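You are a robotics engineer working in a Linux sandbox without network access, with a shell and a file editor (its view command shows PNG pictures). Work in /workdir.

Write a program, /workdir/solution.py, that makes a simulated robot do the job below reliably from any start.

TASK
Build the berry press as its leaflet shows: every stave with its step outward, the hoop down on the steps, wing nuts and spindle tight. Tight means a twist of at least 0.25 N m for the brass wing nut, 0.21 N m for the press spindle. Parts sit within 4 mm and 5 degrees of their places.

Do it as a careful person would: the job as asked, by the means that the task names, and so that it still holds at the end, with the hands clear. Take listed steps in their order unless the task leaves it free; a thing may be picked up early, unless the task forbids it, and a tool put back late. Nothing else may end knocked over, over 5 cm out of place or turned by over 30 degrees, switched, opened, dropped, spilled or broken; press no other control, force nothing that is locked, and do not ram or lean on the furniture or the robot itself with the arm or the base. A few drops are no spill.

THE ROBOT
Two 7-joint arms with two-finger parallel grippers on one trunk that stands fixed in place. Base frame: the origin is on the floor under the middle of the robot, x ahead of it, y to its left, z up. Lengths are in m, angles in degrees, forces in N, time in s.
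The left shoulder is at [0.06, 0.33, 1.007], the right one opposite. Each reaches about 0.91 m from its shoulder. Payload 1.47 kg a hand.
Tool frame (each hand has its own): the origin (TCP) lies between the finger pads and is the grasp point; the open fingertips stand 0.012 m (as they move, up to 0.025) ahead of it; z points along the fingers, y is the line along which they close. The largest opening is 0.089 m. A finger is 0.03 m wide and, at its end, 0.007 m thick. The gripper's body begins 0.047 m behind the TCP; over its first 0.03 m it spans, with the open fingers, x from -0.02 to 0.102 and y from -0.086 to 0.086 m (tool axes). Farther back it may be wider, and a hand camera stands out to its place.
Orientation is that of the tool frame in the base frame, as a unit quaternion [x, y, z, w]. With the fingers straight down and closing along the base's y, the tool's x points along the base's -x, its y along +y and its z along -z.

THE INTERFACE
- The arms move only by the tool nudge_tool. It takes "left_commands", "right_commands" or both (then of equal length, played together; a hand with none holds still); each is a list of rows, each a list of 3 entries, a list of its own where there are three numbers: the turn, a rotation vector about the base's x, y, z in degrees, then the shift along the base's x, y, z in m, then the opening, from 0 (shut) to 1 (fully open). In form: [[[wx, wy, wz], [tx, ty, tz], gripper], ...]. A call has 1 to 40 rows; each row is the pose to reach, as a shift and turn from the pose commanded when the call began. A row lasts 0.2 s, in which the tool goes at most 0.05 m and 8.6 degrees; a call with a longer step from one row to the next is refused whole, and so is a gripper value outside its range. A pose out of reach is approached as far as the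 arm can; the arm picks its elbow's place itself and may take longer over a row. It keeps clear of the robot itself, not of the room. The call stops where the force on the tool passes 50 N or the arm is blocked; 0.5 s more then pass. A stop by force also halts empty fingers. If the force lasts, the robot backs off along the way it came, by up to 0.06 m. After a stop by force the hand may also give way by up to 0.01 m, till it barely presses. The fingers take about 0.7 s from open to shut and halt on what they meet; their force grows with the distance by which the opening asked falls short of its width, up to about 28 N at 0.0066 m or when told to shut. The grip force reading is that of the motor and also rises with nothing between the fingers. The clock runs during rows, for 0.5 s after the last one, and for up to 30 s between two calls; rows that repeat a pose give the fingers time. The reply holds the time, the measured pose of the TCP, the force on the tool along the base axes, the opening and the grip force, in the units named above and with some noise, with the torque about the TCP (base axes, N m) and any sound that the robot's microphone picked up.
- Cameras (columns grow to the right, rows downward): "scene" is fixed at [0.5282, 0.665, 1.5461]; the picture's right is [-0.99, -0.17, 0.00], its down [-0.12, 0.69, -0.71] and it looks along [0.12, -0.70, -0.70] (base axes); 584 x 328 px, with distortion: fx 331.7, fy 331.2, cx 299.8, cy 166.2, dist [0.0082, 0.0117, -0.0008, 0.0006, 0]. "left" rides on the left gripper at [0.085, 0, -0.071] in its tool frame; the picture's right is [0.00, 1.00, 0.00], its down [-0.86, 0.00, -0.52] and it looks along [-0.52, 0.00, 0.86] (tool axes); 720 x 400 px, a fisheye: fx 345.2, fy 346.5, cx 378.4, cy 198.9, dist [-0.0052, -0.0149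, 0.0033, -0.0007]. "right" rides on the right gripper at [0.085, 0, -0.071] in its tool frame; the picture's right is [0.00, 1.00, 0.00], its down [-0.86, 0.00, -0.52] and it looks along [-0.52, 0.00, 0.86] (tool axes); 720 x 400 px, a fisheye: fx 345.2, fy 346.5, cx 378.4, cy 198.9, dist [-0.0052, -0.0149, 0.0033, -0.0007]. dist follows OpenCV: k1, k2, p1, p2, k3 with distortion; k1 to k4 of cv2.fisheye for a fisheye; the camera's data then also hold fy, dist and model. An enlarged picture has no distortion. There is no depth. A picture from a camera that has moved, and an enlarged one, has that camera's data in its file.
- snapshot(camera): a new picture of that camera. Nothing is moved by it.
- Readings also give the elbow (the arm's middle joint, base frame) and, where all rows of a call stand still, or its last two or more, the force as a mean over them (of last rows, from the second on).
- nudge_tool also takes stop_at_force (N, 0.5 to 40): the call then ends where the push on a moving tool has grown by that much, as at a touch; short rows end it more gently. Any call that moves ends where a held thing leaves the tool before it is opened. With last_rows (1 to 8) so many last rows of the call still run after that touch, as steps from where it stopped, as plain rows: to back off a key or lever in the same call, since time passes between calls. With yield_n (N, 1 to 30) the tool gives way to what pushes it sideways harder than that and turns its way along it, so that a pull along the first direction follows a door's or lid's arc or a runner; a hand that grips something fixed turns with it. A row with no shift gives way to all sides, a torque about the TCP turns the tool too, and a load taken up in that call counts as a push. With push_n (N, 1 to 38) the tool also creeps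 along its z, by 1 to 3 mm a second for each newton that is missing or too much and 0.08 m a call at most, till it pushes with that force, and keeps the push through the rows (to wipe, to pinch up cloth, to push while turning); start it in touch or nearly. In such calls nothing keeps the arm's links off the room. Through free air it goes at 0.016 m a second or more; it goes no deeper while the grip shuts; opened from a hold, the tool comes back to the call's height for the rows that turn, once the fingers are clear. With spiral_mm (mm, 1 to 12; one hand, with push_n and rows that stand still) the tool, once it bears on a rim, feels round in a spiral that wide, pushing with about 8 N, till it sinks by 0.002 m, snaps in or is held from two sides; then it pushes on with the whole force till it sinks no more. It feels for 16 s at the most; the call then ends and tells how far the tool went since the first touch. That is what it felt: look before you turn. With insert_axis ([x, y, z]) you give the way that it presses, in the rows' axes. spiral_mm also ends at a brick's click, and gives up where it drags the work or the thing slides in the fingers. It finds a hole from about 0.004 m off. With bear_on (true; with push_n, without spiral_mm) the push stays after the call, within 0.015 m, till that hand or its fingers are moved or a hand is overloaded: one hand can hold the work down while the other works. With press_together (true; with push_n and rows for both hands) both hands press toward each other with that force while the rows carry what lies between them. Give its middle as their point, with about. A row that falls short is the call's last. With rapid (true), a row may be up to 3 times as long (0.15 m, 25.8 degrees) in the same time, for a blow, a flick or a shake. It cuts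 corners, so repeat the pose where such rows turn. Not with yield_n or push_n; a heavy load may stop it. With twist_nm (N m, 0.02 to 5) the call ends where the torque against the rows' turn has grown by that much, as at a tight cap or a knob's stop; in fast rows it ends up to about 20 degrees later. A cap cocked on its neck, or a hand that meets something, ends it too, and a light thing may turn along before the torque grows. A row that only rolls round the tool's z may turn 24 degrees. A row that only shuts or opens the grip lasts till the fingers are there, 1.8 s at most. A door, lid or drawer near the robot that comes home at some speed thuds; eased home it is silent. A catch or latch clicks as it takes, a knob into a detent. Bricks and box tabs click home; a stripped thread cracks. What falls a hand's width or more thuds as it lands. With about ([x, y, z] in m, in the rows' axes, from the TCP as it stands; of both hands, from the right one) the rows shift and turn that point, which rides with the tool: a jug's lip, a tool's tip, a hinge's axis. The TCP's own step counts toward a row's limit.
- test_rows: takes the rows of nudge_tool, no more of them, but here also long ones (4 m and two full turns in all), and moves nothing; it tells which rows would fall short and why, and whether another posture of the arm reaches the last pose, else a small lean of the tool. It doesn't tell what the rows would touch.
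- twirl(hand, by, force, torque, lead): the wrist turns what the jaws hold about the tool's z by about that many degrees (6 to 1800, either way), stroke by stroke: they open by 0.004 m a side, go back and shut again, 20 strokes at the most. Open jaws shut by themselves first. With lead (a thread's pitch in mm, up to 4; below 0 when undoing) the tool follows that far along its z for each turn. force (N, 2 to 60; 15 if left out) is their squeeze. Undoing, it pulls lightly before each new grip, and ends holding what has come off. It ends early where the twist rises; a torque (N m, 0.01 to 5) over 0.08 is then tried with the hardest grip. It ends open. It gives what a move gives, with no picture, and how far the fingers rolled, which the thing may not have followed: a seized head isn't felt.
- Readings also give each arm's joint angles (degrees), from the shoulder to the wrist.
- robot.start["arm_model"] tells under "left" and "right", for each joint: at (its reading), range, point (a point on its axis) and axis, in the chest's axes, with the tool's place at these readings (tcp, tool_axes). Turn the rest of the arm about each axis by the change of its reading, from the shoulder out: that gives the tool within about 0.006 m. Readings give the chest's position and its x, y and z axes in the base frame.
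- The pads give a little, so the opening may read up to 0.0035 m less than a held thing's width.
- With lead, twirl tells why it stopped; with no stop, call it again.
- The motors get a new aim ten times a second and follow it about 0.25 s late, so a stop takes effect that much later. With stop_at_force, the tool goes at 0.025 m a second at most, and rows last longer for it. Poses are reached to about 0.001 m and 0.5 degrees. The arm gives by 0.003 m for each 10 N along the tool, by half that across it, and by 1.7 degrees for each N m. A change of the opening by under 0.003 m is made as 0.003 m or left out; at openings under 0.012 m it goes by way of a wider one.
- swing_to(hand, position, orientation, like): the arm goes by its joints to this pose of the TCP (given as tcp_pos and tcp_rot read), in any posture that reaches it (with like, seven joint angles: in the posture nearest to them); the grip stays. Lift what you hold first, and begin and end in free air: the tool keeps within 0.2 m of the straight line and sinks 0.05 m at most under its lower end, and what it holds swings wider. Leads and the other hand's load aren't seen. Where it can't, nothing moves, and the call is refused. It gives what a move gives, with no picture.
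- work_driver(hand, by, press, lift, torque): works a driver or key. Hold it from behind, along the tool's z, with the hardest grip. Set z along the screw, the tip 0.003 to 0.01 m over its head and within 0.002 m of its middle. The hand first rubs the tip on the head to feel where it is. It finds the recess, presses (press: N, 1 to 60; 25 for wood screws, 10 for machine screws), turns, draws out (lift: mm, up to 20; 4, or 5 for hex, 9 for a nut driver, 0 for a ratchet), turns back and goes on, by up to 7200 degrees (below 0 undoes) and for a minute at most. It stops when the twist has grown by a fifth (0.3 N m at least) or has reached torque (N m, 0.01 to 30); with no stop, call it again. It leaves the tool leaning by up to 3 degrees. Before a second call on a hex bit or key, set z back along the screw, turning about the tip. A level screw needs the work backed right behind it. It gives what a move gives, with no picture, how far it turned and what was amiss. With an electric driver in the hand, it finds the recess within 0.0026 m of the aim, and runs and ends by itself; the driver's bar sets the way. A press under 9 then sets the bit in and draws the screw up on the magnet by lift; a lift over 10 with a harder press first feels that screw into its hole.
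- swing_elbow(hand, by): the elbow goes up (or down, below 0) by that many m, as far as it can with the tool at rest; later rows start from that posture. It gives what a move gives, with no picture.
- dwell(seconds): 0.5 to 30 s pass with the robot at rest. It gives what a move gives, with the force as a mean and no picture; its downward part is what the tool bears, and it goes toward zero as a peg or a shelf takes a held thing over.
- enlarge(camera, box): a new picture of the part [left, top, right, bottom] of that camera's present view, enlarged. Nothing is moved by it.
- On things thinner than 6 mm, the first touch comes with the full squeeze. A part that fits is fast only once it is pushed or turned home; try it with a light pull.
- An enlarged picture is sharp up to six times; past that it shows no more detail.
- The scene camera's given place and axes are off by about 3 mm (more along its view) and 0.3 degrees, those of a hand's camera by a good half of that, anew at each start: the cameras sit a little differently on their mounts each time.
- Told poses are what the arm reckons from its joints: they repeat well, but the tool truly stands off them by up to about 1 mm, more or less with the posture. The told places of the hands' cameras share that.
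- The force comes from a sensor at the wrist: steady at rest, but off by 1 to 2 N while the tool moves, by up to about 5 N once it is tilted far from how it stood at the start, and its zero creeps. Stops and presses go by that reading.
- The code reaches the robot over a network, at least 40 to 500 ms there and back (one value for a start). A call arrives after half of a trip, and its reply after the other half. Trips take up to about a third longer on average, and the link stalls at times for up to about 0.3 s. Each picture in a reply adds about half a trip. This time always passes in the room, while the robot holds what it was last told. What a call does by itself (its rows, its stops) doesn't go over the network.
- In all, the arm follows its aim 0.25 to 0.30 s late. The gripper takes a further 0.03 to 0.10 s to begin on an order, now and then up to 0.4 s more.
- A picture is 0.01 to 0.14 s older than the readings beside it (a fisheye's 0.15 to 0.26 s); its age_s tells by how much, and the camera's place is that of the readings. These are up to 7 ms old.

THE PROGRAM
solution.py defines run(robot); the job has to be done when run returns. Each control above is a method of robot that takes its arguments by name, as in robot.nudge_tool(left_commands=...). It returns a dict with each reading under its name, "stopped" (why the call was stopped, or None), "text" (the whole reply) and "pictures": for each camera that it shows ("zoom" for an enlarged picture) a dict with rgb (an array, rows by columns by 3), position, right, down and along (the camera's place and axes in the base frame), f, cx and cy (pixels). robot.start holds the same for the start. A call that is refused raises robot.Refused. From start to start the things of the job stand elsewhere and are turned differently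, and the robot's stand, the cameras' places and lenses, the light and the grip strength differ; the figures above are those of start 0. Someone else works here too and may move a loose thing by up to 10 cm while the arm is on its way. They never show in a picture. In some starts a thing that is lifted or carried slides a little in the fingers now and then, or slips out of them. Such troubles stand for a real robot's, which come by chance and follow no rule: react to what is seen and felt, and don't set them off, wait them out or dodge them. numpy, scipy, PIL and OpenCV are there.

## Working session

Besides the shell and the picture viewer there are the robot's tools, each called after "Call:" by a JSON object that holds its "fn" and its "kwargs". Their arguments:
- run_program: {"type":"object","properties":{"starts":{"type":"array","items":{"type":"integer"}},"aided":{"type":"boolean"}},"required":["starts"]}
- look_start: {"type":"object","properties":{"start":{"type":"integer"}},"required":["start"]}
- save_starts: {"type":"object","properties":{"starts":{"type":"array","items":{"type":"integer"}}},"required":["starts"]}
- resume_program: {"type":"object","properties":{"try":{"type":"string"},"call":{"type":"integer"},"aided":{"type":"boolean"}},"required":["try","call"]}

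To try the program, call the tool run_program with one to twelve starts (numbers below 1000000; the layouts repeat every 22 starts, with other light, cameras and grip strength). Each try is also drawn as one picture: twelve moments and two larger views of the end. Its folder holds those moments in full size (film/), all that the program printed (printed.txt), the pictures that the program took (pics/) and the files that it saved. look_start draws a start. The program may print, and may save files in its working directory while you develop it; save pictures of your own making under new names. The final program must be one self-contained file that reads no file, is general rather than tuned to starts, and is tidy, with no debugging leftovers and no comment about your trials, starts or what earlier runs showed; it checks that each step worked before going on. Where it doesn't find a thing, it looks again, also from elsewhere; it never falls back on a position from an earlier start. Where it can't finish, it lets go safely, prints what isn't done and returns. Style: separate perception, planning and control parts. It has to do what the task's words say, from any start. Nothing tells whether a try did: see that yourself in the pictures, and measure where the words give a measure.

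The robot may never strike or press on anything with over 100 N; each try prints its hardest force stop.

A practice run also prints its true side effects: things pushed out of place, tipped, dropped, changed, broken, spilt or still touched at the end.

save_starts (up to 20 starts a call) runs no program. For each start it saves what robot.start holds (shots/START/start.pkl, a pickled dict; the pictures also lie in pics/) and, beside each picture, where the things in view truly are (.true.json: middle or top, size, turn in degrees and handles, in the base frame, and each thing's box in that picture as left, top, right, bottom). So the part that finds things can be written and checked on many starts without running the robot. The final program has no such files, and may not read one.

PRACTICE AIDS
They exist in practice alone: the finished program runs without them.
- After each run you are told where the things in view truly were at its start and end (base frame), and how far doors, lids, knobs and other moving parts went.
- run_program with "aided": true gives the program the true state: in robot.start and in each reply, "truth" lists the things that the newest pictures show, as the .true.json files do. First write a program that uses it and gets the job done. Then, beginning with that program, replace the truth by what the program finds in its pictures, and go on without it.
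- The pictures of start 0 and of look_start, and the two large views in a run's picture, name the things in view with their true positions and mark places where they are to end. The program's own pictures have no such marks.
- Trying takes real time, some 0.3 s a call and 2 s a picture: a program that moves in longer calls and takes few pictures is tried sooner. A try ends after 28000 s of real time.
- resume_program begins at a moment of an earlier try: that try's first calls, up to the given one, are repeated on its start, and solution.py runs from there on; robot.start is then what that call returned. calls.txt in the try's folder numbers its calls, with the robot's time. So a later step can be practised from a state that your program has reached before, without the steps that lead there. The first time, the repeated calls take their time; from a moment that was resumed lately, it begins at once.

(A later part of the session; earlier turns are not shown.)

```bash
cd /workdir && cat src/10_geometry.py src/20_kit.py
```

```text
"""Builds the berry press as its leaflet shows.

The file has five parts: geometry and the shapes of the kit, perception, planning, control, and the job itself.
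Lengths are in metres and angles in degrees; a pose is a 4 x 4 matrix.
"""
import collections
import contextlib
import copy
import functools
import itertools

import cv2
import numpy as np
from scipy.spatial import ConvexHull
from scipy.spatial.transform import Rotation

# ======================================================================================================================
# Geometry
# ======================================================================================================================

X, Y, Z = np.eye(3)
MM = 0.001
TABLE = 0.74
norm = np.linalg.norm


def unit(vector):
    return vector / (norm(vector, axis=-1, keepdims=True) + 1e-12)


def turn(vector):
    """Pose that turns about the origin by a rotation vector."""
    pose = np.eye(4)
    pose[:3, :3] = cv2.Rodrigues(np.radians(np.asarray(vector, float)))[0]
    return pose


def shift(vector):
    pose = np.eye(4)
    pose[:3, 3] = vector
    return pose


def frame(origin, y_axis, z_axis):
    """Pose with the given z axis, and its y axis as near to the given one as can be."""
    z_axis = unit(np.asarray(z_axis, float))
    x_axis = unit(np.cross(y_axis, z_axis))
    pose = shift(origin)
    pose[:3, :3] = np.column_stack([x_axis, np.cross(z_axis, x_axis), z_axis])
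    return pose


def inverse(pose):
    back = np.eye(4)
    back[:3, :3] = pose[:3, :3].T
    back[:3, 3] = -pose[:3, 3] @ pose[:3, :3]
    return back


def apply(pose, points):
    return np.asarray(points, float) @ pose[:3, :3].T + pose[:3, 3]


def rotation_between(start, end):
    """Rotation vector, in base axes, that takes one pose's orientation to another's."""
    return Rotation.from_matrix(end[:3, :3] @ start[:3, :3].T).as_rotvec(degrees=True)


def displaced(pose, rotation, offset):
    """The pose turned about its own origin and shifted, both in base axes."""
    moved = turn(rotation) @ pose
    moved[:3, 3] = pose[:3, 3] + offset
    return moved


def interpolate(start, end, step, angle=7.5):
    """Poses from just after `start` up to `end`, no farther apart than the given step and angle."""
    rotation, offset = rotation_between(start, end), end[:3, 3] - start[:3, 3]
    count = int(max(norm(offset) / step, norm(rotation) / angle)) + 1
    return [displaced(start, rotation * k / count, offset * k / count) for k in range(1, count + 1)]


def apart(first, second):
    return norm(first[:3, 3] - second[:3, 3])


def lifted(pose, height):
    return shift(Z * height) @ pose


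def bearing(angle):
    return np.array([np.cos(np.radians(angle)), np.sin(np.radians(angle)), 0.0])


def heading(vector):
    return np.degrees(np.arctan2(vector[1], vector[0]))


def angle_between(first, second):
    return np.degrees(np.arccos(np.clip(unit(first) @ unit(second), -1, 1)))


def wrapped(angle, period=360):
    return (angle + period / 2) % period - period / 2


def ramp(value, zero, one):
    return np.clip((value - zero) / (one - zero), 0, 1)


def is_upright(pose):
    return abs(pose[2, 2]) > 0.9995


def levelled(pose):
    """The pose with its z axis set upright."""
    return frame(pose[:3, 3], pose[:3, 1], Z)


def circle(radius, z=0.0, sides=32, phase=0.0):
    angles = np.radians(phase + np.arange(sides) * 360 / sides)
    return np.column_stack([radius * np.cos(angles), radius * np.sin(angles), np.full(sides, z)])


def lathe(*profile):
    """Corners of a round body about the z axis, from (radius, z) pairs."""
    return np.vstack([circle(radius, z) for radius, z in profile])


def cylinder(radius, low, high):
    return lathe((radius, low), (radius, high))


def box(xs, ys, zs):
    return np.array(list(itertools.product(xs, ys, zs)), float)


def wall(inner, outer, low, high, sides, phase=0.0):
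    """The convex pieces of a ring about the z axis."""
    rings = [circle(radius, z, sides, phase) for radius in (inner, outer) for z in (low, high)]
    return [np.vstack([ring[[k - 1, k]] for ring in rings]) for k in range(sides)]


def disc(radius):
    return cv2.getStructuringElement(cv2.MORPH_ELLIPSE, (2 * radius + 1,) * 2)


def in_line(centres, radii, points, eye):
    """For each of some balls, which of the points lie on a line of sight that goes through it."""
    toward = centres - eye
    return (toward ** 2).sum(1)[:, None] - (toward @ unit(points - eye).T) ** 2 < radii[:, None] ** 2


class Solid:
    """A convex body: its face planes, its edges with the normals on either side, and its surface triangles."""

    def __init__(self, corners):
        hull = ConvexHull(corners)
        self.corners = corners[hull.vertices]
        self.centre = self.corners.mean(0)
        self.radius = norm(self.corners - self.centre, axis=1).max()
        self.planes = hull.equations[np.unique(hull.equations.round(6), axis=0, return_index=True)[1]]
        self.triangles = corners[hull.simplices]
        self.edges = []
        normals = hull.equations[:, :3]
        for face, neighbours in enumerate(hull.neighbors):
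            for corner, other in enumerate(neighbours):
                if face < other and normals[face] @ normals[other] < 0.9999:
                    start, end = corners[np.delete(hull.simplices[face], corner)]
                    self.edges.append((start, end, normals[face], normals[other]))

    def distance(self, points):
        return (points @ self.planes[:, :3].T + self.planes[:, 3]).max(1)

    def hides(self, points, eye, margin):
        """Whether the body, grown by the margin, lies between each point and the eye."""
        at_point = points @ self.planes[:, :3].T + self.planes[:, 3] - margin
        slope = self.planes[:, :3] @ eye + self.planes[:, 3] - margin - at_point
        crossing = -at_point / np.where(slope == 0, 1e-12, slope)
        enter = np.where(slope < 0, crossing, 0).max(1)
        leave = np.where(slope >= 0, crossing, 1).min(1)
        return np.maximum(enter, 0) < np.minimum(leave, 1)


class Shape:
    """A rigid part: convex bodies plus marks, which are closed outlines on a face. Sizes are given in millimetres.

    `points` are spaced along its edges for matching with pictures, `skin` over its surface for keeping clear of it.
    Bodies listed as `plain` take up room but show no edge worth matching.
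    """

    def __init__(self, bodies, marks=(), plain=(), spacing=3.0, pores=2.0):
        self.pieces = bodies, marks, plain
        self.solids = [Solid(np.asarray(corners, float) * MM) for corners in [*bodies, *plain]]
        samples = []
        for solid in self.solids[:len(bodies)]:
            own = np.vstack([self._sample(*edge, spacing * MM) for edge in solid.edges])
            for other in self.solids:
                if other is not solid:
                    own = own[other.distance(own[:, :3]) > 1e-5]
            samples.append(own)
        for outline, facing in marks:
            samples += [self._sample(start * MM, end * MM, facing, -facing * 0, spacing * MM)
                        for start, end in zip(outline, np.roll(outline, -1, 0))]
        self.points, self.tangents, self.normals, self.other_normals = np.split(np.vstack(samples), 4, axis=1)
        self.sharp = (self.normals * self.other_normals).sum(1) < 0.8
        self.corners = np.vstack([solid.corners for solid in self.solids])
        self.centres = np.array([solid.centre for solid in self.solids])
        self.radii = np.array([solid.radius for solid in self.solids])
        self.middle = (self.corners.min(0) + self.corners.max(0)) / 2
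        self.radius = norm(self.corners - self.middle, axis=1).max()
        self.skin = self._cover(pores * MM)

    @staticmethod
    def _sample(start, end, normal, other_normal, spacing):
        count = max(1, int(round(norm(end - start) / spacing)))
        points = start + (np.arange(count)[:, None] + 0.5) / count * (end - start)
        return np.hstack([points, np.tile([*unit(end - start), *normal, *other_normal], (count, 1))])

    def _cover(self, spacing):
        points = [self.corners]
        for a, b, c in np.vstack([solid.triangles for solid in self.solids]):
            steps = np.linspace(0, 1, int(max(norm(b - a), norm(c - a)) / spacing) + 2)
            u, v = (grid.reshape(-1, 1) for grid in np.meshgrid(steps, steps))
            points.append((a + u * (b - a) + v * (c - a))[(u + v)[:, 0] < 1.001])
        points = np.vstack(points)
        return points[np.unique(np.round(points / spacing) @ [1, 1e3, 1e6], return_index=True)[1]]

    def joined(self, other, offset):
        """This shape with another one fixed to it at an offset."""
        bodies, marks, plain = self.pieces
        more_bodies, more_marks, _ = other.pieces
        return Shape([*bodies, *(body + offset / MM for body in more_bodies)],
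                     [*marks, *((outline + offset / MM, facing) for outline, facing in more_marks)], plain)

    def distance(self, points):
        return np.min([solid.distance(points) for solid in self.solids], axis=0)

    def contains(self, points):
        """Whether any of the points lies inside."""
        near = (points ** 2).sum(1) - 2 * self.centres @ points.T < (self.radii ** 2 - (self.centres ** 2).sum(1))[:, None]
        return any((solid.distance(points[within]) < 0).any() for solid, within in zip(self.solids, near))

    def outline(self, eye):
        """Which edge points make a contour or a crease for an eye in the part's frame."""
        sight = eye - self.points
        first, second = (self.normals * sight).sum(1) > 0, (self.other_normals * sight).sum(1) > 0
        seen = np.flatnonzero((first != second) | (self.sharp & first))
        return seen[~self.hides(self.points[seen], eye, -0.05 * MM)]

    def hides(self, points, eye, margin):
        hidden = np.zeros(len(points), bool)
        behind = in_line(self.centres, self.radii + 2 * abs(margin), points, eye)
        for k in np.flatnonzero(behind.any(1)):
            near = behind[k] & ~hidden
            if near.any() and self.solids[k].distance(eye[None])[0] > margin:
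                hidden[near] = self.solids[k].hides(points[near], eye, margin)
        return hidden


# ======================================================================================================================
# The kit and the gripper (the shapes are given in millimetres)
# ======================================================================================================================

Grip = collections.namedtuple("Grip", "point line width cost")


class Kind:
    """A kind of part.

    `paint` pairs colours with points inside the part that show them. `rests` are the pitch and roll of the other ways
    in which it can lie. It looks the same every `period` degrees about its z axis (0: it is round). Each of its `grips`
    is the point between the pads, the line along which they close, the part's width there, and a cost.
    """

    def __init__(self, name, shape, paint, period=360, rests=(), grips=(), flips=False):
        self.name, self.shape, self.period = name, shape, period
        self.paint = [(colour, np.asarray(points, float) * MM) for colour, points in paint]
        self.rests = [self.resting(turn(X * pitch) @ turn(Z * roll)) for pitch, roll in [(0, 0), *rests]]
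        self.twins = [turn(Z * angle) for angle in range(0, 360, period or 30)]
        if flips:
            self.twins += [shift(2 * shape.middle) @ turn(X * 180) @ twin for twin in self.twins]
        self.grips = [Grip(np.asarray(point, float) * MM, line, width * MM, cost) for point, line, width, cost in grips]

    def resting(self, turned):
        """The pose on the table, with the middle over the base's origin, of a part that is turned this way."""
        middle = apply(turned, self.shape.middle)
        return shift([-middle[0], -middle[1], TABLE - apply(turned, self.shape.corners)[:, 2].min()]) @ turned


def dotted(start, end, count=6):
    return np.linspace(start, end, count)


def pan_kind():
    """Origin on the table under its middle; the rods stand on the x axis, the spout points along -y."""
    corner = 1 / np.cos(np.radians(15))
    dish = [cylinder(99, 0, 12), *wall(58.3 * corner, 80.6 * corner, 12, 37.7, 12), *wall(96, 100, 12, 29.3, 15, 90)]
    lugs = [box((side * 94, side * 125.6), (-13.5, 13.5), (6, 27.9)) for side in (-1, 1)]
    rods = [cylinder(4, 27.9, 147) + X * side * 112 for side in (-1, 1)]
    threads = [lathe((3.7, 147), (3.7, 169.8), (2.8, 171)) + X * side * 112 for side in (-1, 1)]
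    spout = np.vstack([box((-21, 21), [-92], (6, 28)), box((-11, 11), [-119], (6, 17))])
    wedge = np.array([[63.3, -2.7, 37.7], [77.7, -6.5, 37.7], [77.7, 6.5, 37.7], [63.3, 2.7, 37.7]])
    marks = [circle(radius * corner, 37.7, 12) for radius in (58.3, 80.6)] + [circle(radius, 29.3, 30, 90) for radius in (94.8, 99.2)]
    marks += [apply(turn(Z * angle), wedge) for angle in range(0, 360, 30)]
    shape = Shape([*lugs, *threads], [(mark, Z) for mark in marks], [*dish, spout, *rods], spacing=4)
    return Kind("pan", shape, [("red", circle(90, 25, 12)), ("red", box((-5, 0, 5), (-109, -113), [15]))],
                grips=[(bearing(angle) * 69.4 + Z * 34, bearing(angle), 22.5, 0) for angle in range(15, 360, 30)])


def stave_kind():
    """Origin in the middle of its foot; the step faces +y."""
    lower = np.vstack([box((-11, 11), (-5.7, 5.7), [0]), box((-12.5, 12.5), (-7, 7), (3, 83))])
    upper = np.vstack([box((-12.5, 12.5), (-7, 1), (83, 93)), box((-12.5, 12.5), (-7, -3.5), [105])])
    grips = [(Z * height, line, width, cost + extra) for height, cost in ((71, 0), (52, 1), (30, 4), (8, 5)) for line, width, extra in ((Y, 14, 0), (X, 25, 2))]
    return Kind("stave", Shape([lower, upper]), [("wood", dotted([0, 0, 35], [0, -4, 98]))],
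                rests=[(90, roll) for roll in (0, 180, 90, -90)], grips=[*grips, ([0, -3, 95], X, 25, 7)])


def rack_kind():
    return Kind("rack", Shape([box((-55, 55), (-70, 70), (0, 23.5))], spacing=4), [("wood", box((-48, 0, 48), (-62, 0, 62), [21]))], 180)


def hoop_kind():
    marks = [(circle(radius, z, 96), facing) for radius in (72, 74.5) for z, facing in ((16, Z), (0, -Z))]
    shape = Shape([], marks, wall(72.5, 75, 0.2, 15.8, 24, 7.5), spacing=5)
    return Kind("hoop", shape, [("steel", circle(73.2, 15.5, 24))], 0, grips=[([73.2, 0, 12], X, 3, 0)])


def plate_kind():
    shape = Shape([cylinder(56.8, 0, 14), cylinder(22, 14, 18), cylinder(12, 18, 51.7)])
    return Kind("plate", shape, [("red", dotted(Z * 18, Z * 50)), ("wood", circle(42, 13, 10))], 0, [(140, 0)],
                [(Z * 34, Y, 24, 0), (Z * 46, Y, 24, 0.8)])


def tube_kind():
    shape = Shape([cylinder(8.85, 0, 101)], [(circle(5.6, 101, 24), Z), (circle(5.6, 0, 24), -Z)])
    grips = [(Z * height, Y, 18, cost) for height, cost in ((72, 0), (88, 0.8), (50, 3))]
    return Kind("tube", shape, [("black", dotted(Z * 18, Z * 88, 8))], 0, [(90, 0)], grips, flips=True)


def board_kind():
    """The board with the pegs on which the tubes stand."""
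    bodies = [box((-145, 145), (-28, 28), (0, 10)), cylinder(16, 10, 48) + X * 110.5]
    shape = Shape(bodies, [(circle(7.7, 48, 16) + X * 110.5, Z)], [cylinder(3.5, 10, 34) + X * x for x in (-14.7, 40.2)], spacing=4)
    return Kind("board", shape, [("pale", box((-135, -70, 0, 70, 135), (-19, 19), [9]))])


def beam_kind():
    """Origin in the middle of its underside, its length along x."""
    marks = [(circle(8.7, 28, 24), Z), *((circle(4.65, 22, 16) + X * side * 112, Z) for side in (-1, 1))]
    shape = Shape([box((-127.8, 127.8), (-16, 16), (0, 22)), cylinder(14.8, 22, 28)], marks, spacing=4)
    paint = [("wood", box((-122, -90, -50, 50, 90, 122), (-7, 7), [18])), ("brass", circle(12, 27, 8))]
    grips = [(Z * 13, Y, 32, 0), (Z * 14, Z, 28, 2), ([40, 0, 13], Y, 32, 8), (Z * 18.5, Y, 32, 8)]
    return Kind("beam", shape, paint, 180, [(90, 0), (177, 90)], grips)


def nut_kind():
    """Origin in the middle of its seat, the wings along x."""
    wing = [(8, 3), (19, 8), (22.7, 16), (21.2, 23), (15.2, 23), (8, 13)]
    wings = [[(side * x, y, z) for x, z in wing for y in (-2, 2)] for side in (-1, 1)]
    shape = Shape([cylinder(9.9, 0, 13), *wings], [(circle(4.15, 13, 16), Z), (circle(4.15, 0, 16), -Z)], spacing=1.5)
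    paint = [("brass", [*circle(7, 8, 6), *box((-14, 14), [0], [12]), *box((-18, 18), [0], [18])])]
    grips = [(Z * 8.5, bearing(90 + skew), 20, abs(skew) / 15) for skew in (0, -12, 12, -24, 24)]
    grips += [(Z * 16, X, 45.7, 3), *((Z * 16, bearing(skew), 44.6, 5) for skew in (-19.5, 19.5))]
    grips += [([16, 0, 19], Y, 4, 6), ([27, 0, 16], Y, 4, 6)]
    return Kind("wing nut", shape, paint, 180, [(90, 19.5), (90, -19.5), (128, 0)], grips)


def spindle_kind():
    """Origin under its head, the shaft down the z axis, the tommy bar along x."""
    tommy = cylinder(5, -29, 29)[:, ::-1] + Z * 18
    pin = lathe((5.8, -30), (5.8, -80), (3.8, -83))
    shape = Shape([cylinder(11.8, 0, 25.5), tommy, cylinder(6.7, -30, 0), pin], spacing=2)
    paint = [("red", box((-6, 6), [0], (5, 12, 20))), ("steel", [*dotted(Z * -35, Z * -76), *box((-25, -18, 18, 25), [0], [18])])]
    grips = [(Z * 16, Y, 23.6, 0), *((Z * -22, bearing(skew), 13.6, 0) for skew in (0, -12, 12, -24, 24)), (Z * -48, X, 11.6, 3)]
    grips += [(bearing(angle) * 12.5 + Z * 12.7, Z, 25.5, 7) for angle in range(45, 136, 15)]
    return Kind("spindle", shape, paint, 180, [*((85.5, roll) for roll in (0, -8, 8, -16, 16)), (180, 0)], grips)


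PAN, STAVE, RACK, HOOP, PLATE = pan_kind(), stave_kind(), rack_kind(), hoop_kind(), plate_kind()
TUBE, BOARD, BEAM, NUT, SPINDLE = tube_kind(), board_kind(), beam_kind(), nut_kind(), spindle_kind()
PARTS_LIST = {PAN: 1, STAVE: 12, HOOP: 1, PLATE: 1, TUBE: 2, BEAM: 1, NUT: 2, SPINDLE: 1}
SMALL_PARTS = PARTS_LIST.keys() - {PAN}
BOARD_TOP, RACK_TOP, PAN_TOP, BASKET_TOP, BEAM_TOP = np.array([10, 23.5, 37.7, 121.5, 151]) * MM
RODS = box((-112, 112), [0], [0]) * MM
POCKET_RADIUS = 69.3 * MM
RACK_SLOTS = box((-28, 28), (-48, 0, 48), [7.7]) * MM

Seat = collections.namedtuple("Seat", "name kind pose entry gap", defaults=[0.0])
Thread = collections.namedtuple("Thread", "pitch twist")
THREADS = {NUT: Thread(1.25 * MM, 0.25), SPINDLE: Thread(2 * MM, 0.21)}


def leaflet_seats():
    """Where each part goes in the pan's frame, in the leaflet's order.

    A part first meets the press at `entry` above its place, and is let go at `gap` above it.
    """
    pockets = [turn(Z * (15 + 30 * k)) @ shift([0, POCKET_RADIUS, 0.0165]) for k in range(12)]
    return [*(Seat(f"stave {k + 1}", STAVE, pose, 0.0215) for k, pose in enumerate(pockets)),
            Seat("hoop", HOOP, shift(Z * 0.0995), 0.03, 0.022),
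            Seat("plate", PLATE, shift(Z * 0.0165), 0.105, 0.012),
            *(Seat(f"tube {k + 1}", TUBE, shift(rod + Z * 0.028), 0.143, 0.02) for k, rod in enumerate(RODS)),
            Seat("beam", BEAM, shift(Z * 0.129), 0.042),
            *(Seat(f"wing nut {k + 1}", NUT, shift(rod + Z * 0.151), 0.02, 0.008) for k, rod in enumerate(RODS)),
            Seat("spindle", SPINDLE, shift(Z * 0.157), 0.083, 0.048)]


def sits(part, place, leeway=0.0):
    """Whether a part is in its place, or no more than `leeway` above it."""
    local = inverse(place) @ part.pose
    offset = apply(local, part.shape.middle) - part.shape.middle
    upright = abs(local[2, 2]) if part.kind is TUBE else local[2, 2]
    facing = part.kind is not STAVE or local[1, 1] > 0.98
    return norm(offset[:2]) < 4 * MM and -5 * MM < offset[2] < 3.5 * MM + leeway and upright > np.cos(np.radians(5)) and facing


def fingertips_shape():
    """The lines that the open fingers show to their own camera, in the tool frame."""
    lines = [[(16.7, 51.4, 5), (16.7, 51.4, -30)], [(15.2, 46.5, 10.5), (15.2, 50.5, 10.5)],
             [(10, 44.4, 11), (-10, 44.4, 11)], [(-14.3, 44.4, 5), (-14.3, 44.4, -22)]]
    return Shape([], [(np.array(line) * [1, side, 1], -Z) for line in lines for side in (-1, 1)], [cylinder(1, -99, -98)], spacing=2)


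def fingertip(width):
    """How far the fingertips stand ahead of the tool's origin at an opening."""
    return np.sqrt(0.0547 ** 2 - (width / 2 - 0.009) ** 2) - 0.0297


@functools.cache
def gripper_shape(opening):
    """The gripper with its camera in the tool frame, at an opening in whole millimetres."""
    half, tip = opening / 2, fingertip(opening * MM) / MM
    knuckle = min(half + 52, 86)
    finger = [np.vstack([box((-16, 16), (half, half + 7), (tip - 46, tip - 2.5)), box((-13.5, 13.5), (half, half + 7), [tip])]),
              box((-10, 10), (half + 6, half + 12.5), (tip - 46, tip - 11)),
              np.vstack([box((-16, 16), (half, half + 16), (tip - 42, tip - 54)), box((-16, 16), (12, 28), [-47])]),
              np.vstack([box((-10, 10), [half + 16], [tip - 44]), box((-7, 7), [knuckle], (tip - 68, tip - 86)), box((-10, 10), [30], [-75])])]
    sections = [[(-45, 19, 46), (-55, 20.5, 53), (-77, 20.5, 53)], [(-77, 25.5, 53), (-100, 29, 52), (-145, 37, 48)]]
    body = [np.vstack([box((-x * a, x * a), (-y * b, y * b), [z]) for z, x, y in part for a, b in ((1, 0.75), (0.55, 1))]) for part in sections]
    stalk = np.vstack([box((78, 96), (-6, 6), [-92]), box([30], (-6, 6), (-118, -136))])
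    fittings = [box((-57, -25), (-22, 22), (-120, -81)), box((76, 106), (-14, 14), (-98, -65)), stalk, cylinder(44, -280, -145)]
    return Shape([part * [1, side, 1] for part in finger for side in (-1, 1)], plain=[*body, *fittings], spacing=4, pores=5)
```

```bash
cd /workdir && cat src/50_control.py
```

```text
# ======================================================================================================================
# Control
# ======================================================================================================================

FULL_OPENING = 88.8 * MM
CAMERA = frame([0.085, 0, -0.071], [-0.856, 0, -0.517], [-0.517, 0, 0.856])


class Setback(Exception):
    """A step did not work out."""


class Hand:
    """One arm with its gripper and camera. `load` is the thing it holds, `hold` that thing's pose in the tool frame."""

    WIND_LIMIT = 175

    def __init__(self, robot, side, readings):
        self.robot, self.side, self.readings = robot, side, readings
        self.arm = Arm(side, readings["chest position"])
        self.lens = robot.start["pictures"].get(side) or dict(rgb=np.zeros((400, 720)), f=345.2, cx=378.4, cy=198.9)  # RESUME
        self.mount = np.eye(4)
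        self.width = FULL_OPENING
        self.load = self.hold = self.grasp = None
        self.aim = self.pose

    def reading(self, name):
        return np.array(self.readings[f"{self.side}_{name}"])

    @property
    def pose(self):
        return shift(self.reading("tcp_pos")) @ turn(Rotation.from_quat(self.reading("tcp_rot")).as_rotvec(degrees=True))

    @property
    def opening(self):
        return float(self.reading("opening"))

    @property
    def wind(self):
        """How far the last joint stands turned in the sense of tightening."""
        return -self.arm.sign * self.reading("joint angles")[6]

    @property
    def tangled(self):
        """Whether the shoulder, the elbow or the wrist has flipped over."""
        first, _, third, elbow, twist, _, _ = self.reading("joint angles")
        return max(abs(first), abs(third), abs(twist)) > 130 or elbow < Arm.STRAIGHT + 3

    @property
    def gripper(self):
        return Thing(None, self.pose, gripper_shape(int(np.clip(round(self.opening / MM), 1, 89))))

    @property
    def points(self):
        """Points on the gripper and its load, in the tool frame."""
        own = hand_points(round(self.opening, 3), round(max(self.width, self.opening), 3))
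        return np.vstack([own, load_points(self.load.shape, self.hold)]) if self.load else own

    def call(self, control, **arguments):
        try:
            reply = getattr(self.robot, control)(**arguments)
        except self.robot.Refused as refusal:
            raise Setback(f"the robot refused a move: {refusal}") from refusal
        self.readings.update(reply)
        if self.load:
            self.load.pose = self.pose @ self.hold
        return reply

    def play(self, poses, **options):
        """Goes through the poses, a row for each; returns why the call was stopped, if it was."""
        grip = float(np.clip(self.width / FULL_OPENING, 0, 1))
        rows = [[rotation_between(self.aim, pose).tolist(), (pose - self.aim)[:3, 3].tolist(), grip] for pose in poses]
        stopped = self.call("nudge_tool", **{f"{self.side}_commands": rows}, **options)["stopped"]
        miss = (self.pose - poses[-1])[:3, 3]
        if stopped or options.keys() & {"yield_n", "push_n"} or norm(miss) > 2 * MM or norm(rotation_between(self.pose, poses[-1])) > 1.5:
            self.aim = self.pose
        else:
            self.aim = shift(miss * 0.4 * (not options and apart(self.aim, poses[-1]) > 0.02)) @ poses[-1]
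        if self.load and (self.opening < 1.5 * MM or "left the tool" in (stopped or "")):
            name, self.load = self.load.kind.name, None
            raise Setback(f"the {name} slipped out of the fingers")
        return stopped

    def move(self, *targets, step=0.045, **options):
        """Goes straight from target to target and comes to rest; returns why it stopped short, if it did."""
        if not self.arm.reaches(targets[-1]):
            raise Setback("the arm does not reach that far")
        poses = [pose for pair in zip([self.aim, *targets], targets) for pose in interpolate(*pair, step)]
        count = next((k for k, pose in enumerate(poses[:38]) if norm(rotation_between(self.aim, pose)) > 170), 38)
        if count >= len(poses):
            return self.play(poses + poses[-1:], **options)
        stopped = self.play(poses[:count] + poses[count - 1:count], **options)
        if stopped or apart(self.pose, poses[count - 1]) > 0.02:
            return stopped or "it fell short"
        return self.move(*poses[count:], step=step, **options)

    def move_over(self, target):
        """Goes straight over a pose at its present height; where it does not reach that high, it feels its way lower."""
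        level = lifted(target, max(0, (self.aim - target)[2, 3]))
        if self.arm.reaches(level):
            self.move(level)
        else:
            self.move(next(filter(self.arm.reaches, interpolate(level, target, 0.01)), target), step=0.004, stop_at_force=5)

    def feel(self, target, force, beyond=0.0):
        """Comes slowly down on a pose, and `beyond` it, till it touches; returns how high above the pose the tool stands."""
        self.move_over(target)
        self.move(lifted(target, -beyond), step=0.004, stop_at_force=force)
        return (self.pose - target)[2, 3]

    def grip(self, width):
        """Sets the opening; returns what it then reads."""
        self.width = width
        self.play([self.aim] * 2)
        return self.opening

    def release(self, opening, retreat):
        """Lets go and backs off; where a finger catches, it goes back and tries with less of an opening."""
        start, held, self.load = self.aim, min(opening, self.opening), None
        for width in (opening, (opening + held) / 2):
            if self.grip(width) > width + 1.5 * MM and width < opening:
                break
            if not self.move(self.arm.leaned_into_reach(start @ retreat, 0.06), step=0.005, stop_at_force=10):
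                return
            self.move(start, step=0.005)
        self.grip(opening)
        raise Setback("the fingers did not come clear")

    def work_in(self, height, beyond):
        """Feels round for the hole under the load and follows it down; returns whether the tool got down to a height."""
        for _ in range(2):
            start = self.pose
            sank = self.play([self.aim] * 3, push_n=8, spiral_mm=4, insert_axis=[0, 0, -1]) or apart(start, self.pose) > 0.04
            above = self.pose[2, 3] - height
            if above < 3.5 * MM or sank and self.feel(lifted(self.pose, -above), 5, beyond) < 3.5 * MM:
                return True
            if not sank:
                break
        return False

    def drag(self, poses):
        """Takes a heavy load along the table in stages, after each of which the hand stops lifting or pressing it."""
        borne, sag = self.reading("ft_force")[2], 0.0
        for stage in filter(len, np.split(np.array(poses), [1, 2, 3, 5, 9, 15, 23])):
            sag += 0.6 * MM * (self.reading("ft_force")[2] - borne)
            if self.move(*(lifted(pose, sag) for pose in stage), step=0.005):
                break
            sag = 0.0
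        self.play([self.aim] * 6, yield_n=2)

    def roll(self, angle, step=23, rise=0.0, **options):
        parts = np.linspace(0, angle, int(abs(angle) / step) + 2)[0 if rise else 1:]
        return self.play([lifted(self.aim, rise) @ turn(Z * part) for part in parts], **options)

    def screw(self, thread, lowest):
        """Runs down the screw that stands between the open fingers, a turn at a time; returns whether it came tight.

        The fingers follow it down to the height `lowest`, and end open.
        """
        opening, place = self.width, self.aim[:3, 3].copy()
        for _ in range(round((place[2] - lowest) / thread.pitch) + 6):
            self.roll(-180 * max(0, (self.wind + self.WIND_LIMIT + 22) // 180), rise=4 * MM)
            self.aim = self.pose
            self.move(frame(place, self.pose[:3, 1], -Z))
            if self.grip(0) < 15 * MM:
                self.grip(opening)
                break
            start = self.wind
            stopped = self.roll(1.03 * (self.WIND_LIMIT - start), 23 if place[2] - lowest > 2 * thread.pitch else 12, push_n=4, twist_nm=0.15)
            place[2] = max(lowest, place[2] - thread.pitch * (self.wind - start) / 360)
            tight = stopped and self.wrench(1.6 * thread.twist)
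            self.grip(opening)
            if tight:
                return True
        return False

    def wrench(self, twist):
        """Turns on by small steps; returns whether the twist was reached."""
        for _ in range(20):
            if self.wind >= self.WIND_LIMIT:
                break
            self.roll(3)
            if self.reading("moment")[2] >= twist:
                return True
        return False

    def swing(self, joints):
        pose = self.arm.pose(joints)
        self.call("swing_to", hand=self.side, position=pose[:3, 3].tolist(), like=[float(angle) for angle in joints],
                  orientation=Rotation.from_matrix(pose[:3, :3]).as_quat().tolist())
        self.aim = self.pose

    def untangle(self):
        """Takes the arm by its joints, with the fingers swung up and ahead on the way, to its usual posture."""
        for joints in np.linspace(self.reading("joint angles"), [0, 0, 0, 100, 0, 10, 0], 6)[1:]:
            self.swing(joints)
        self.swing([0, 5, 0, 85, 0, 75, 0])

    def look(self, points=None):
        """An enlarged picture of the given points, or of as much as the camera shows."""
        height, width = self.lens["rgb"].shape[:2]
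        middle, half = np.array([self.lens["cx"], self.lens["cy"]]), height // 2
        if points is not None:
            local = apply(inverse(self.pose @ CAMERA), points)
            pixels = middle + unit(local[:, :2]) * self.lens["f"] * np.arccos(unit(local)[:, 2:])
            middle, half = (pixels.min(0) + pixels.max(0)) / 2, int(np.clip(np.ptp(pixels, axis=0).max() / 2 + 30, 100, half))
        column, row = np.clip(middle, half, [width - half, height - half]).astype(int).tolist()
        reply = self.call("enlarge", camera=self.side, box=[column - half, row - half, column + half, row + half])
        return View(reply["pictures"]["zoom"], self.mount, [self.gripper])
```

```bash
cd /workdir && sed -n 1,330p src/60_job.py
```

```text
# ======================================================================================================================
# The job
# ======================================================================================================================

class Impasse(Exception):
    """The job cannot be finished."""


class Bench:
    """The two hands, and what is known of the things on the table.

    `built` has each fitted part's pose in the pan's frame; `seats` are those that are still to be filled.
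    """

    SURVEY = {"left": [(0.69, 0.36), (0.54, 0.27), (0.69, 0.15), (0.54, 0.05)],
              "right": [(0.54, -0.44), (0.69, -0.36), (0.54, -0.22), (0.69, -0.12)]}
    SECOND_SURVEY = {"left": [(0.6, 0.48), (0.75, 0.27), (0.46, 0.16), (0.62, 0.02)],
                     "right": [(0.62, -0.55), (0.75, -0.42), (0.46, -0.32), (0.75, -0.24), (0.6, -0.08)]}

    def __init__(self, robot):
        readings = dict(robot.start)
        self.hands = [Hand(robot, side, readings) for side in ("left", "right")]
        self.arms = [hand.arm for hand in self.hands]
        self.things, self.built, self.seats, self.ground = [], {}, leaflet_seats(), None

    def loose(self, kind=None):
        return [thing for thing in self.things if thing not in self.built and kind in (None, thing.kind)]

    @property
    def pan(self):
        return self.loose(PAN)[0]

    def relief(self, *without):
        """The heights of all things but the given ones, and of the hands that hold any of them."""
        busy = [hand.gripper for hand in self.hands if hand.load and hand.load not in without]
        return Relief(self.ground, [thing for thing in self.things if thing not in without] + busy)

    @staticmethod
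    def rest_pose(hand):
        """Tool pose out of the other hand's way, with the camera turned toward the middle of the table."""
        return displaced(tool_pose([0.5, 0.42 * hand.arm.sign, 1.06], 0, 25), -X * 30 * hand.arm.sign, 0)

    @staticmethod
    def overhead(hand, x, y):
        """Tool pose that has the camera high over a spot, or as near to that as the arm gets."""
        pose = tool_pose(Z * 0, 0, 31 + 60 * max(0, 0.69 - x))
        return hand.arm.within_reach(shift([x, y, 1.16] - apply(pose, CAMERA[:3, 3])) @ pose)

    def travel(self, hand, end, again=False):
        """Takes a hand over everything to a pose, or to as near above it as is clear; an arm that has flipped over is set right first."""
        relief, points = self.relief(hand.load), hand.points
        ends = [lifted(end, max(0, relief.rise(apply(end, points), margin))) for margin in (5, 2, 1)]
        end = hand.arm.within_reach(next(filter(hand.arm.reaches, ends), ends[0]))
        if apart(hand.pose, end) < 2 * MM and norm(rotation_between(hand.pose, end)) < 1.5 and not hand.tangled:
            return
        planner = RoutePlanner(relief, hand.arm, points)
        route = None if hand.tangled else planner.best(hand.pose, end, hand.reading("joint angles")[6])
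        if route is None:
            hand.move(*planner.way_up(hand.pose), step=0.005, stop_at_force=15)
            hand.untangle()
            route = planner.best(hand.pose, end, hand.reading("joint angles")[6])
        if route is None:
            raise Setback("there is no clear way for the hand")
        roomy, tight = planner.split(route) if hand.load else (route, [])
        if hand.move(*roomy) or apart(hand.pose, roomy[-1]) > 0.012:
            if again or not hand.tangled:
                raise Setback("the hand was held up on its way")
            self.travel(hand, end, True)
        elif tight and hand.move(*tight, step=0.005, stop_at_force=7):
            hand.move(roomy[-1], step=0.01)

    def use(self, arm):
        """Gets the other hand out of the way; returns the hand of the arm."""
        for hand in self.hands:
            if hand.arm is not arm and not hand.load:
                self.travel(hand, self.rest_pose(hand))
        return self.hands[self.arms.index(arm)]

    def views_over(self, hand, spots):
        views = []
        hand.width = FULL_OPENING
        for spot in spots:
            if self.ground:
                self.travel(hand, self.overhead(hand, *spot))
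            else:
                hand.move(self.overhead(hand, *spot))
            views.append(hand.look())
        return views

    def survey(self, spots):
        return [view for hand in self.hands if not hand.load for view in self.views_over(self.use(hand.arm), spots[hand.side])]

    def take_stock(self):
        """Calibrates the cameras and finds all parts of the kit."""
        waiting = list(self.hands)
        for hand in self.hands * 2:
            with contextlib.suppress(Setback):
                if hand in waiting:
                    hand.swing(hand.arm.posture(self.overhead(hand, *self.SURVEY[hand.side][0])).joints)
                    waiting.remove(hand)
        views = []
        for hand in self.hands:
            own = self.views_over(hand, self.SURVEY[hand.side])
            hand.move(self.rest_pose(hand))
            hand.mount = camera_mount(own)
            for view in own:
                view.pose = view.told @ hand.mount
            views += own
        self.things = find_kit(views)
        if missing_from(self.things):
            for hand in self.hands:
                views += self.views_over(hand, self.SECOND_SURVEY[hand.side])
                hand.move(self.rest_pose(hand))
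            self.things = find_kit(views)
        if missing_from(self.things):
            raise Impasse("not found: " + ", ".join(kind.name for kind in missing_from(self.things)))
        self.ground = Ground(views, self.things)

    def locate(self, part, place):
        """Finds a part again, first around a place and then all over the table."""
        hand = min((hand for hand in self.hands if not hand.load), key=lambda hand: norm(place - hand.arm.shoulder))
        spots = [(max(place[0] + dx, 0.46), place[1] + dy * hand.arm.sign) for dx, dy in ((-0.1, -0.06), (0.02, 0.07))]
        search = Search(self.views_over(self.use(hand.arm), spots), place - 0.27, place + 0.27, self.ground)
        if part.kind is self.seats[0].kind and norm((place - self.pan.middle)[:2]) < 0.14:
            self.seek_in_seat(part, self.seats[0], search.views)
        track(search, self.loose(), self.things, part)
        for spots, enough in ((self.SURVEY, 0.47), (self.SECOND_SURVEY, LEAST_LIKENESS)):
            if part.likeness < enough:
                track(Search(self.survey(spots), *WORK_AREA, self.ground), self.loose(), self.things, part)
        self.follow_pan()
        if part.likeness < LEAST_LIKENESS:
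            raise Impasse(f"the {part.kind.name} is not to be found")

    def seek_in_seat(self, part, seat, views):
        """Takes a part that was lost over the press to have dropped into its seat, if the views show it there."""
        self.register(views[0])
        dropped, others = part.at(self.pan.pose @ seat.pose), [thing for thing in self.things if thing is not part]
        fit_seated(dropped, dropped.pose, seat.entry, views, others)
        if likeness(dropped, views, others) > LEAST_LIKENESS + 0.1:
            part.pose = dropped.pose

    def follow_pan(self):
        self.pan.pose = levelled(self.pan.pose)
        for part, place in self.built.items():
            part.pose = self.pan.pose @ place

    def register(self, view):
        """Corrects the pose of the press to what a view shows; returns their agreement. A level view tells no distance."""
        before, level = lifted(self.pan.pose, TABLE - self.pan.pose[2, 3]), view.pose[2, 2] > -0.3
        slack = (2, 0.03, 0.5, 0.05, 0.05, 0.05) if level else (4, 4, 0.5, 0.05, 0.05, 0.7)
        pan, others = self.pan.at(before), [thing for thing in self.things if thing is not self.pan]
        score = fit_pose(pan, [view], others, 4 * MM, slack, frame(pan.middle, pan.middle - view.eye, Z))
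        if score > LEAST_AGREEMENT:
            self.pan.pose = pan.pose
        nudged = [displaced(before, Z * yaw, [x, y, 0]) for x, y, yaw in box(*[np.linspace(-0.012, 0.012, 5)] * 2, (-5, 0, 5))]
        if score < 0.7 and not level and best_fit(pan, nudged, [view], others, slack) > max(score + 0.12, 0.72):
            self.pan.pose = pan.pose
        self.follow_pan()
        return score

    def watch(self, hand):
        """Views of the press from the hand that works at it and, from the side, from the other one."""
        view, other = hand.look(), self.hands[hand is self.hands[0]]
        self.register(view)
        side = other.look(np.vstack([apply(self.pan.pose, PAN.shape.corners), hand.pose[:3, 3]]))
        side.fingers.append(hand.gripper)
        return [view, side] if align(side, self.pan, self.things) > LEAST_AGREEMENT else [view]

    def measure(self, hand, views):
        """Finds how the load sits in a hand; returns whether that is much as it was thought to be."""
        part, before = hand.load, hand.load.pose
        fit_held(part, hand.pose, hand.opening, views, self.things)
        if part.kind is STAVE and len(views) > 1:
            tell_ends(part, views, self.things, 12)
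        hand.hold = inverse(hand.pose) @ part.pose
        return norm(apply(part.pose - before, part.shape.corners), axis=1).max() < 5 * MM


class Handler:
    """Takes parts up, puts them down, and recovers from setbacks."""

    ATTEMPTS = 14
    EASY = 6

    def __init__(self, bench):
        self.bench = bench
        self.part = self.origin = None
        self.shunned = []

    def persist(self, step, *arguments):
        """Repeats a step till it reports success; after a setback, the part in question is put down and found again."""
        setback = None
        for _ in range(self.ATTEMPTS):
            try:
                if setback and self.part:
                    self.recover()
                setback = None
                if step(*arguments):
                    self.shunned.clear()
                    return
            except Setback as error:
                setback = error
                print(f"Setback: {setback}.")
        raise Impasse(setback or "a step did not come off")

    def recover(self):
        for hand in self.bench.hands:
            if hand.load is self.part:
                self.put_aside(hand)
        place = self.part.middle
        if self.origin is not None:
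            self.part.pose, self.origin = self.origin, None
        self.bench.locate(self.part, place)

    def plan(self, part, ends, entry, arms=None):
        return GraspPlanner(self.bench.relief(part), arms or self.bench.arms, part.kind, entry).best([part.pose], ends, self.shunned)

    def choose(self, parts, ends, entry):
        """The first of some parts that has an easy transfer, else the one with the least hard, and that transfer."""
        best = parts[0], None
        for part in parts:
            transfer = self.plan(part, ends, entry)
            if transfer and transfer.cost < self.EASY:
                return part, transfer
            if transfer and (best[1] is None or transfer.cost < best[1].cost - 1):
                best = part, transfer
        return best

    def close_in(self, hand, part, pose, opening=0.0):
        """Takes an open hand to a pose near a part, and makes sure of how that lies: from two sides unless it is upright."""
        hand.width, views = max(0.06, opening), []
        sideways = unit(pose[:3, 1] * [1, 1, 0])
        aside = shift(sideways * np.copysign(0.07, sideways @ hand.arm.inward(pose)) + Z * 0.03) @ pose
        for stop in [pose] if is_upright(part.pose) else [aside, pose]:
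            self.bench.travel(hand, stop)
            if hand.tangled:
                self.bench.travel(hand, stop)
            views.append(hand.look(apply(part.pose, part.shape.corners)))
        if refit(part, views, self.bench.things) < LEAST_AGREEMENT + 0.12 * (part.kind is NUT):
            raise Setback(f"the {part.kind.name} is not where it was")

    def sight(self, hand, part, transfer):
        """Takes a close look at a part that is to be grasped; returns the tool pose for that."""
        grasp, planned = transfer.grasp, transfer.start @ transfer.grasp.tool
        self.shunned.append(planned)
        self.close_in(hand, part, planned @ transfer.approach, grasp.opening)
        change, pads = part.pose @ inverse(self.origin), apply(planned, Z * 0.015)
        tool = shift(apply(change, pads)) @ turn(Z * (heading((change @ planned)[:3, 1]) - heading(planned[:3, 1]))) @ shift(-pads) @ planned
        if apart(tool, planned) > 3 * MM or norm(rotation_between(self.origin, part.pose)) > 4:
            room = self.bench.relief(part).clearance(apply(tool, hand_points(grasp.width, grasp.opening)))
            if not (room and hand.arm.reaches(tool) and is_sound(part.shape, inverse(tool) @ part.pose, grasp.width)):
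                self.part = None
                raise Setback(f"the {part.kind.name} needs another grasp")
        part.pose = change @ transfer.start
        return tool

    def grasp(self, part, transfer):
        """Closes a hand on a part; returns that hand. A part that rolls up between the fingers is let settle there first."""
        self.part, self.origin = part, part.pose
        hand, grasp = self.bench.use(transfer.arm), transfer.grasp
        tool = self.sight(hand, part, transfer)
        hand.width = grasp.opening
        before = tool @ transfer.approach
        hand.move_over(before)
        hand.move(before, tool, step=0.005, stop_at_force=7)
        if apart(hand.pose, tool) > 3.5 * MM or not -4.5 * MM < hand.grip(0) - grasp.width < 2.8 * MM:
            hand.grip(min(grasp.opening, hand.opening + 5 * MM))
            hand.release(grasp.opening, transfer.approach)
            raise Setback(f"the fingers did not get round the {part.kind.name}")
        self.shunned.pop()
        hand.load, hand.grasp = part, grasp
        hand.hold = shift(apply(inverse(hand.pose), tool[:3, 3]) * [1, 0, 1]) @ inverse(tool) @ part.pose
        return hand

    def take(self, part, transfer):
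        """Lifts a part; one that sticks or slides toward the fingertips is set back."""
        hand = self.grasp(part, transfer)
        start, opening = hand.aim, hand.opening
        if hand.move(lifted(start, 0.04), step=0.01) or hand.opening < opening - 3 * MM:
            hand.feel(start, 4)
            hand.release(transfer.grasp.opening, transfer.approach)
            raise Setback(f"the {part.kind.name} did not come along")
        return hand

    def let_go(self, hand, retreat):
        """Lets go of a load; of the spindle widely where there is room, lest its bar come down on the fingers."""
        self.origin, wide = None, 0.07
        roomy = hand.load and hand.load.kind is SPINDLE and self.bench.relief(hand.load).clearance(apply(hand.pose, hand_points(wide, wide)))
        hand.release(wide if roomy else hand.grasp.opening, retreat)

    def put_down(self, hand, end, retreat):
        self.bench.travel(hand, lifted(end, HOVER) @ inverse(hand.hold))
        if not self.bench.measure(hand, [hand.look()]):
            self.bench.travel(hand, lifted(end, HOVER) @ inverse(hand.hold))
        tool = end @ inverse(hand.hold)
        hand.feel(tool, 4, beyond=0.012)
        self.let_go(hand, retreat)

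    def put_aside(self, hand):
        """Leaves the load of a hand on a free spot of the table."""
        self.part, kind = hand.load, hand.load.kind
        relief = self.bench.relief(hand.load)
        planner, grasp = GraspPlanner(relief, [hand.arm], kind, HOVER), hand.grasp._replace(tool=inverse(hand.hold))
        for drop, rest, margin in itertools.product((0, 0.008, 0.025), [*steady_rests(kind), kind.resting(self.part.pose)], (12, 5)):
            poses = sum(resting_places(self.part, rest, relief, hand.arm, 8, margin), [])
            end = planner.best_end(hand.arm, grasp, [lifted(pose, drop) @ twin for pose in poses for twin in kind.twins])
            if end is not None:
                return self.put_down(hand, end, shift(-Z * GraspPlanner.VIEWING))
        raise Impasse(f"there is no room to put the {kind.name} down")

    def ferry(self, part, ends, entry):
        """Moves a part that cannot go straight to its place to where it is easier to take, or else one that crowds it."""
        bench, moved = self.bench, part
        transfer = plan_ferry(bench.relief(part), bench.arms, part, ends, entry, self.shunned)
        for other in bench.loose():
            if not transfer and other is not part and other.kind in SMALL_PARTS and gap_between(other, part) < 0.025:
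                moved, transfer = other, plan_removal(bench.relief(other), bench.arms, other, part)
        if transfer:
            self.put_down(self.take(moved, transfer), transfer.end, transfer.retreat)
        else:
            self.push(part)
        bench.locate(self.part, self.part.middle)

    def push(self, part):
        """Pushes a part that cannot be grasped where it lies into the open."""
        self.part, self.origin = part, part.pose
        arm = min(self.bench.arms, key=lambda arm: norm(part.middle - arm.shoulder))
        poses = plan_push(self.bench.relief(part), arm, part)
        if poses is None:
            raise Setback(f"there is no way to take the {part.kind.name}")
```

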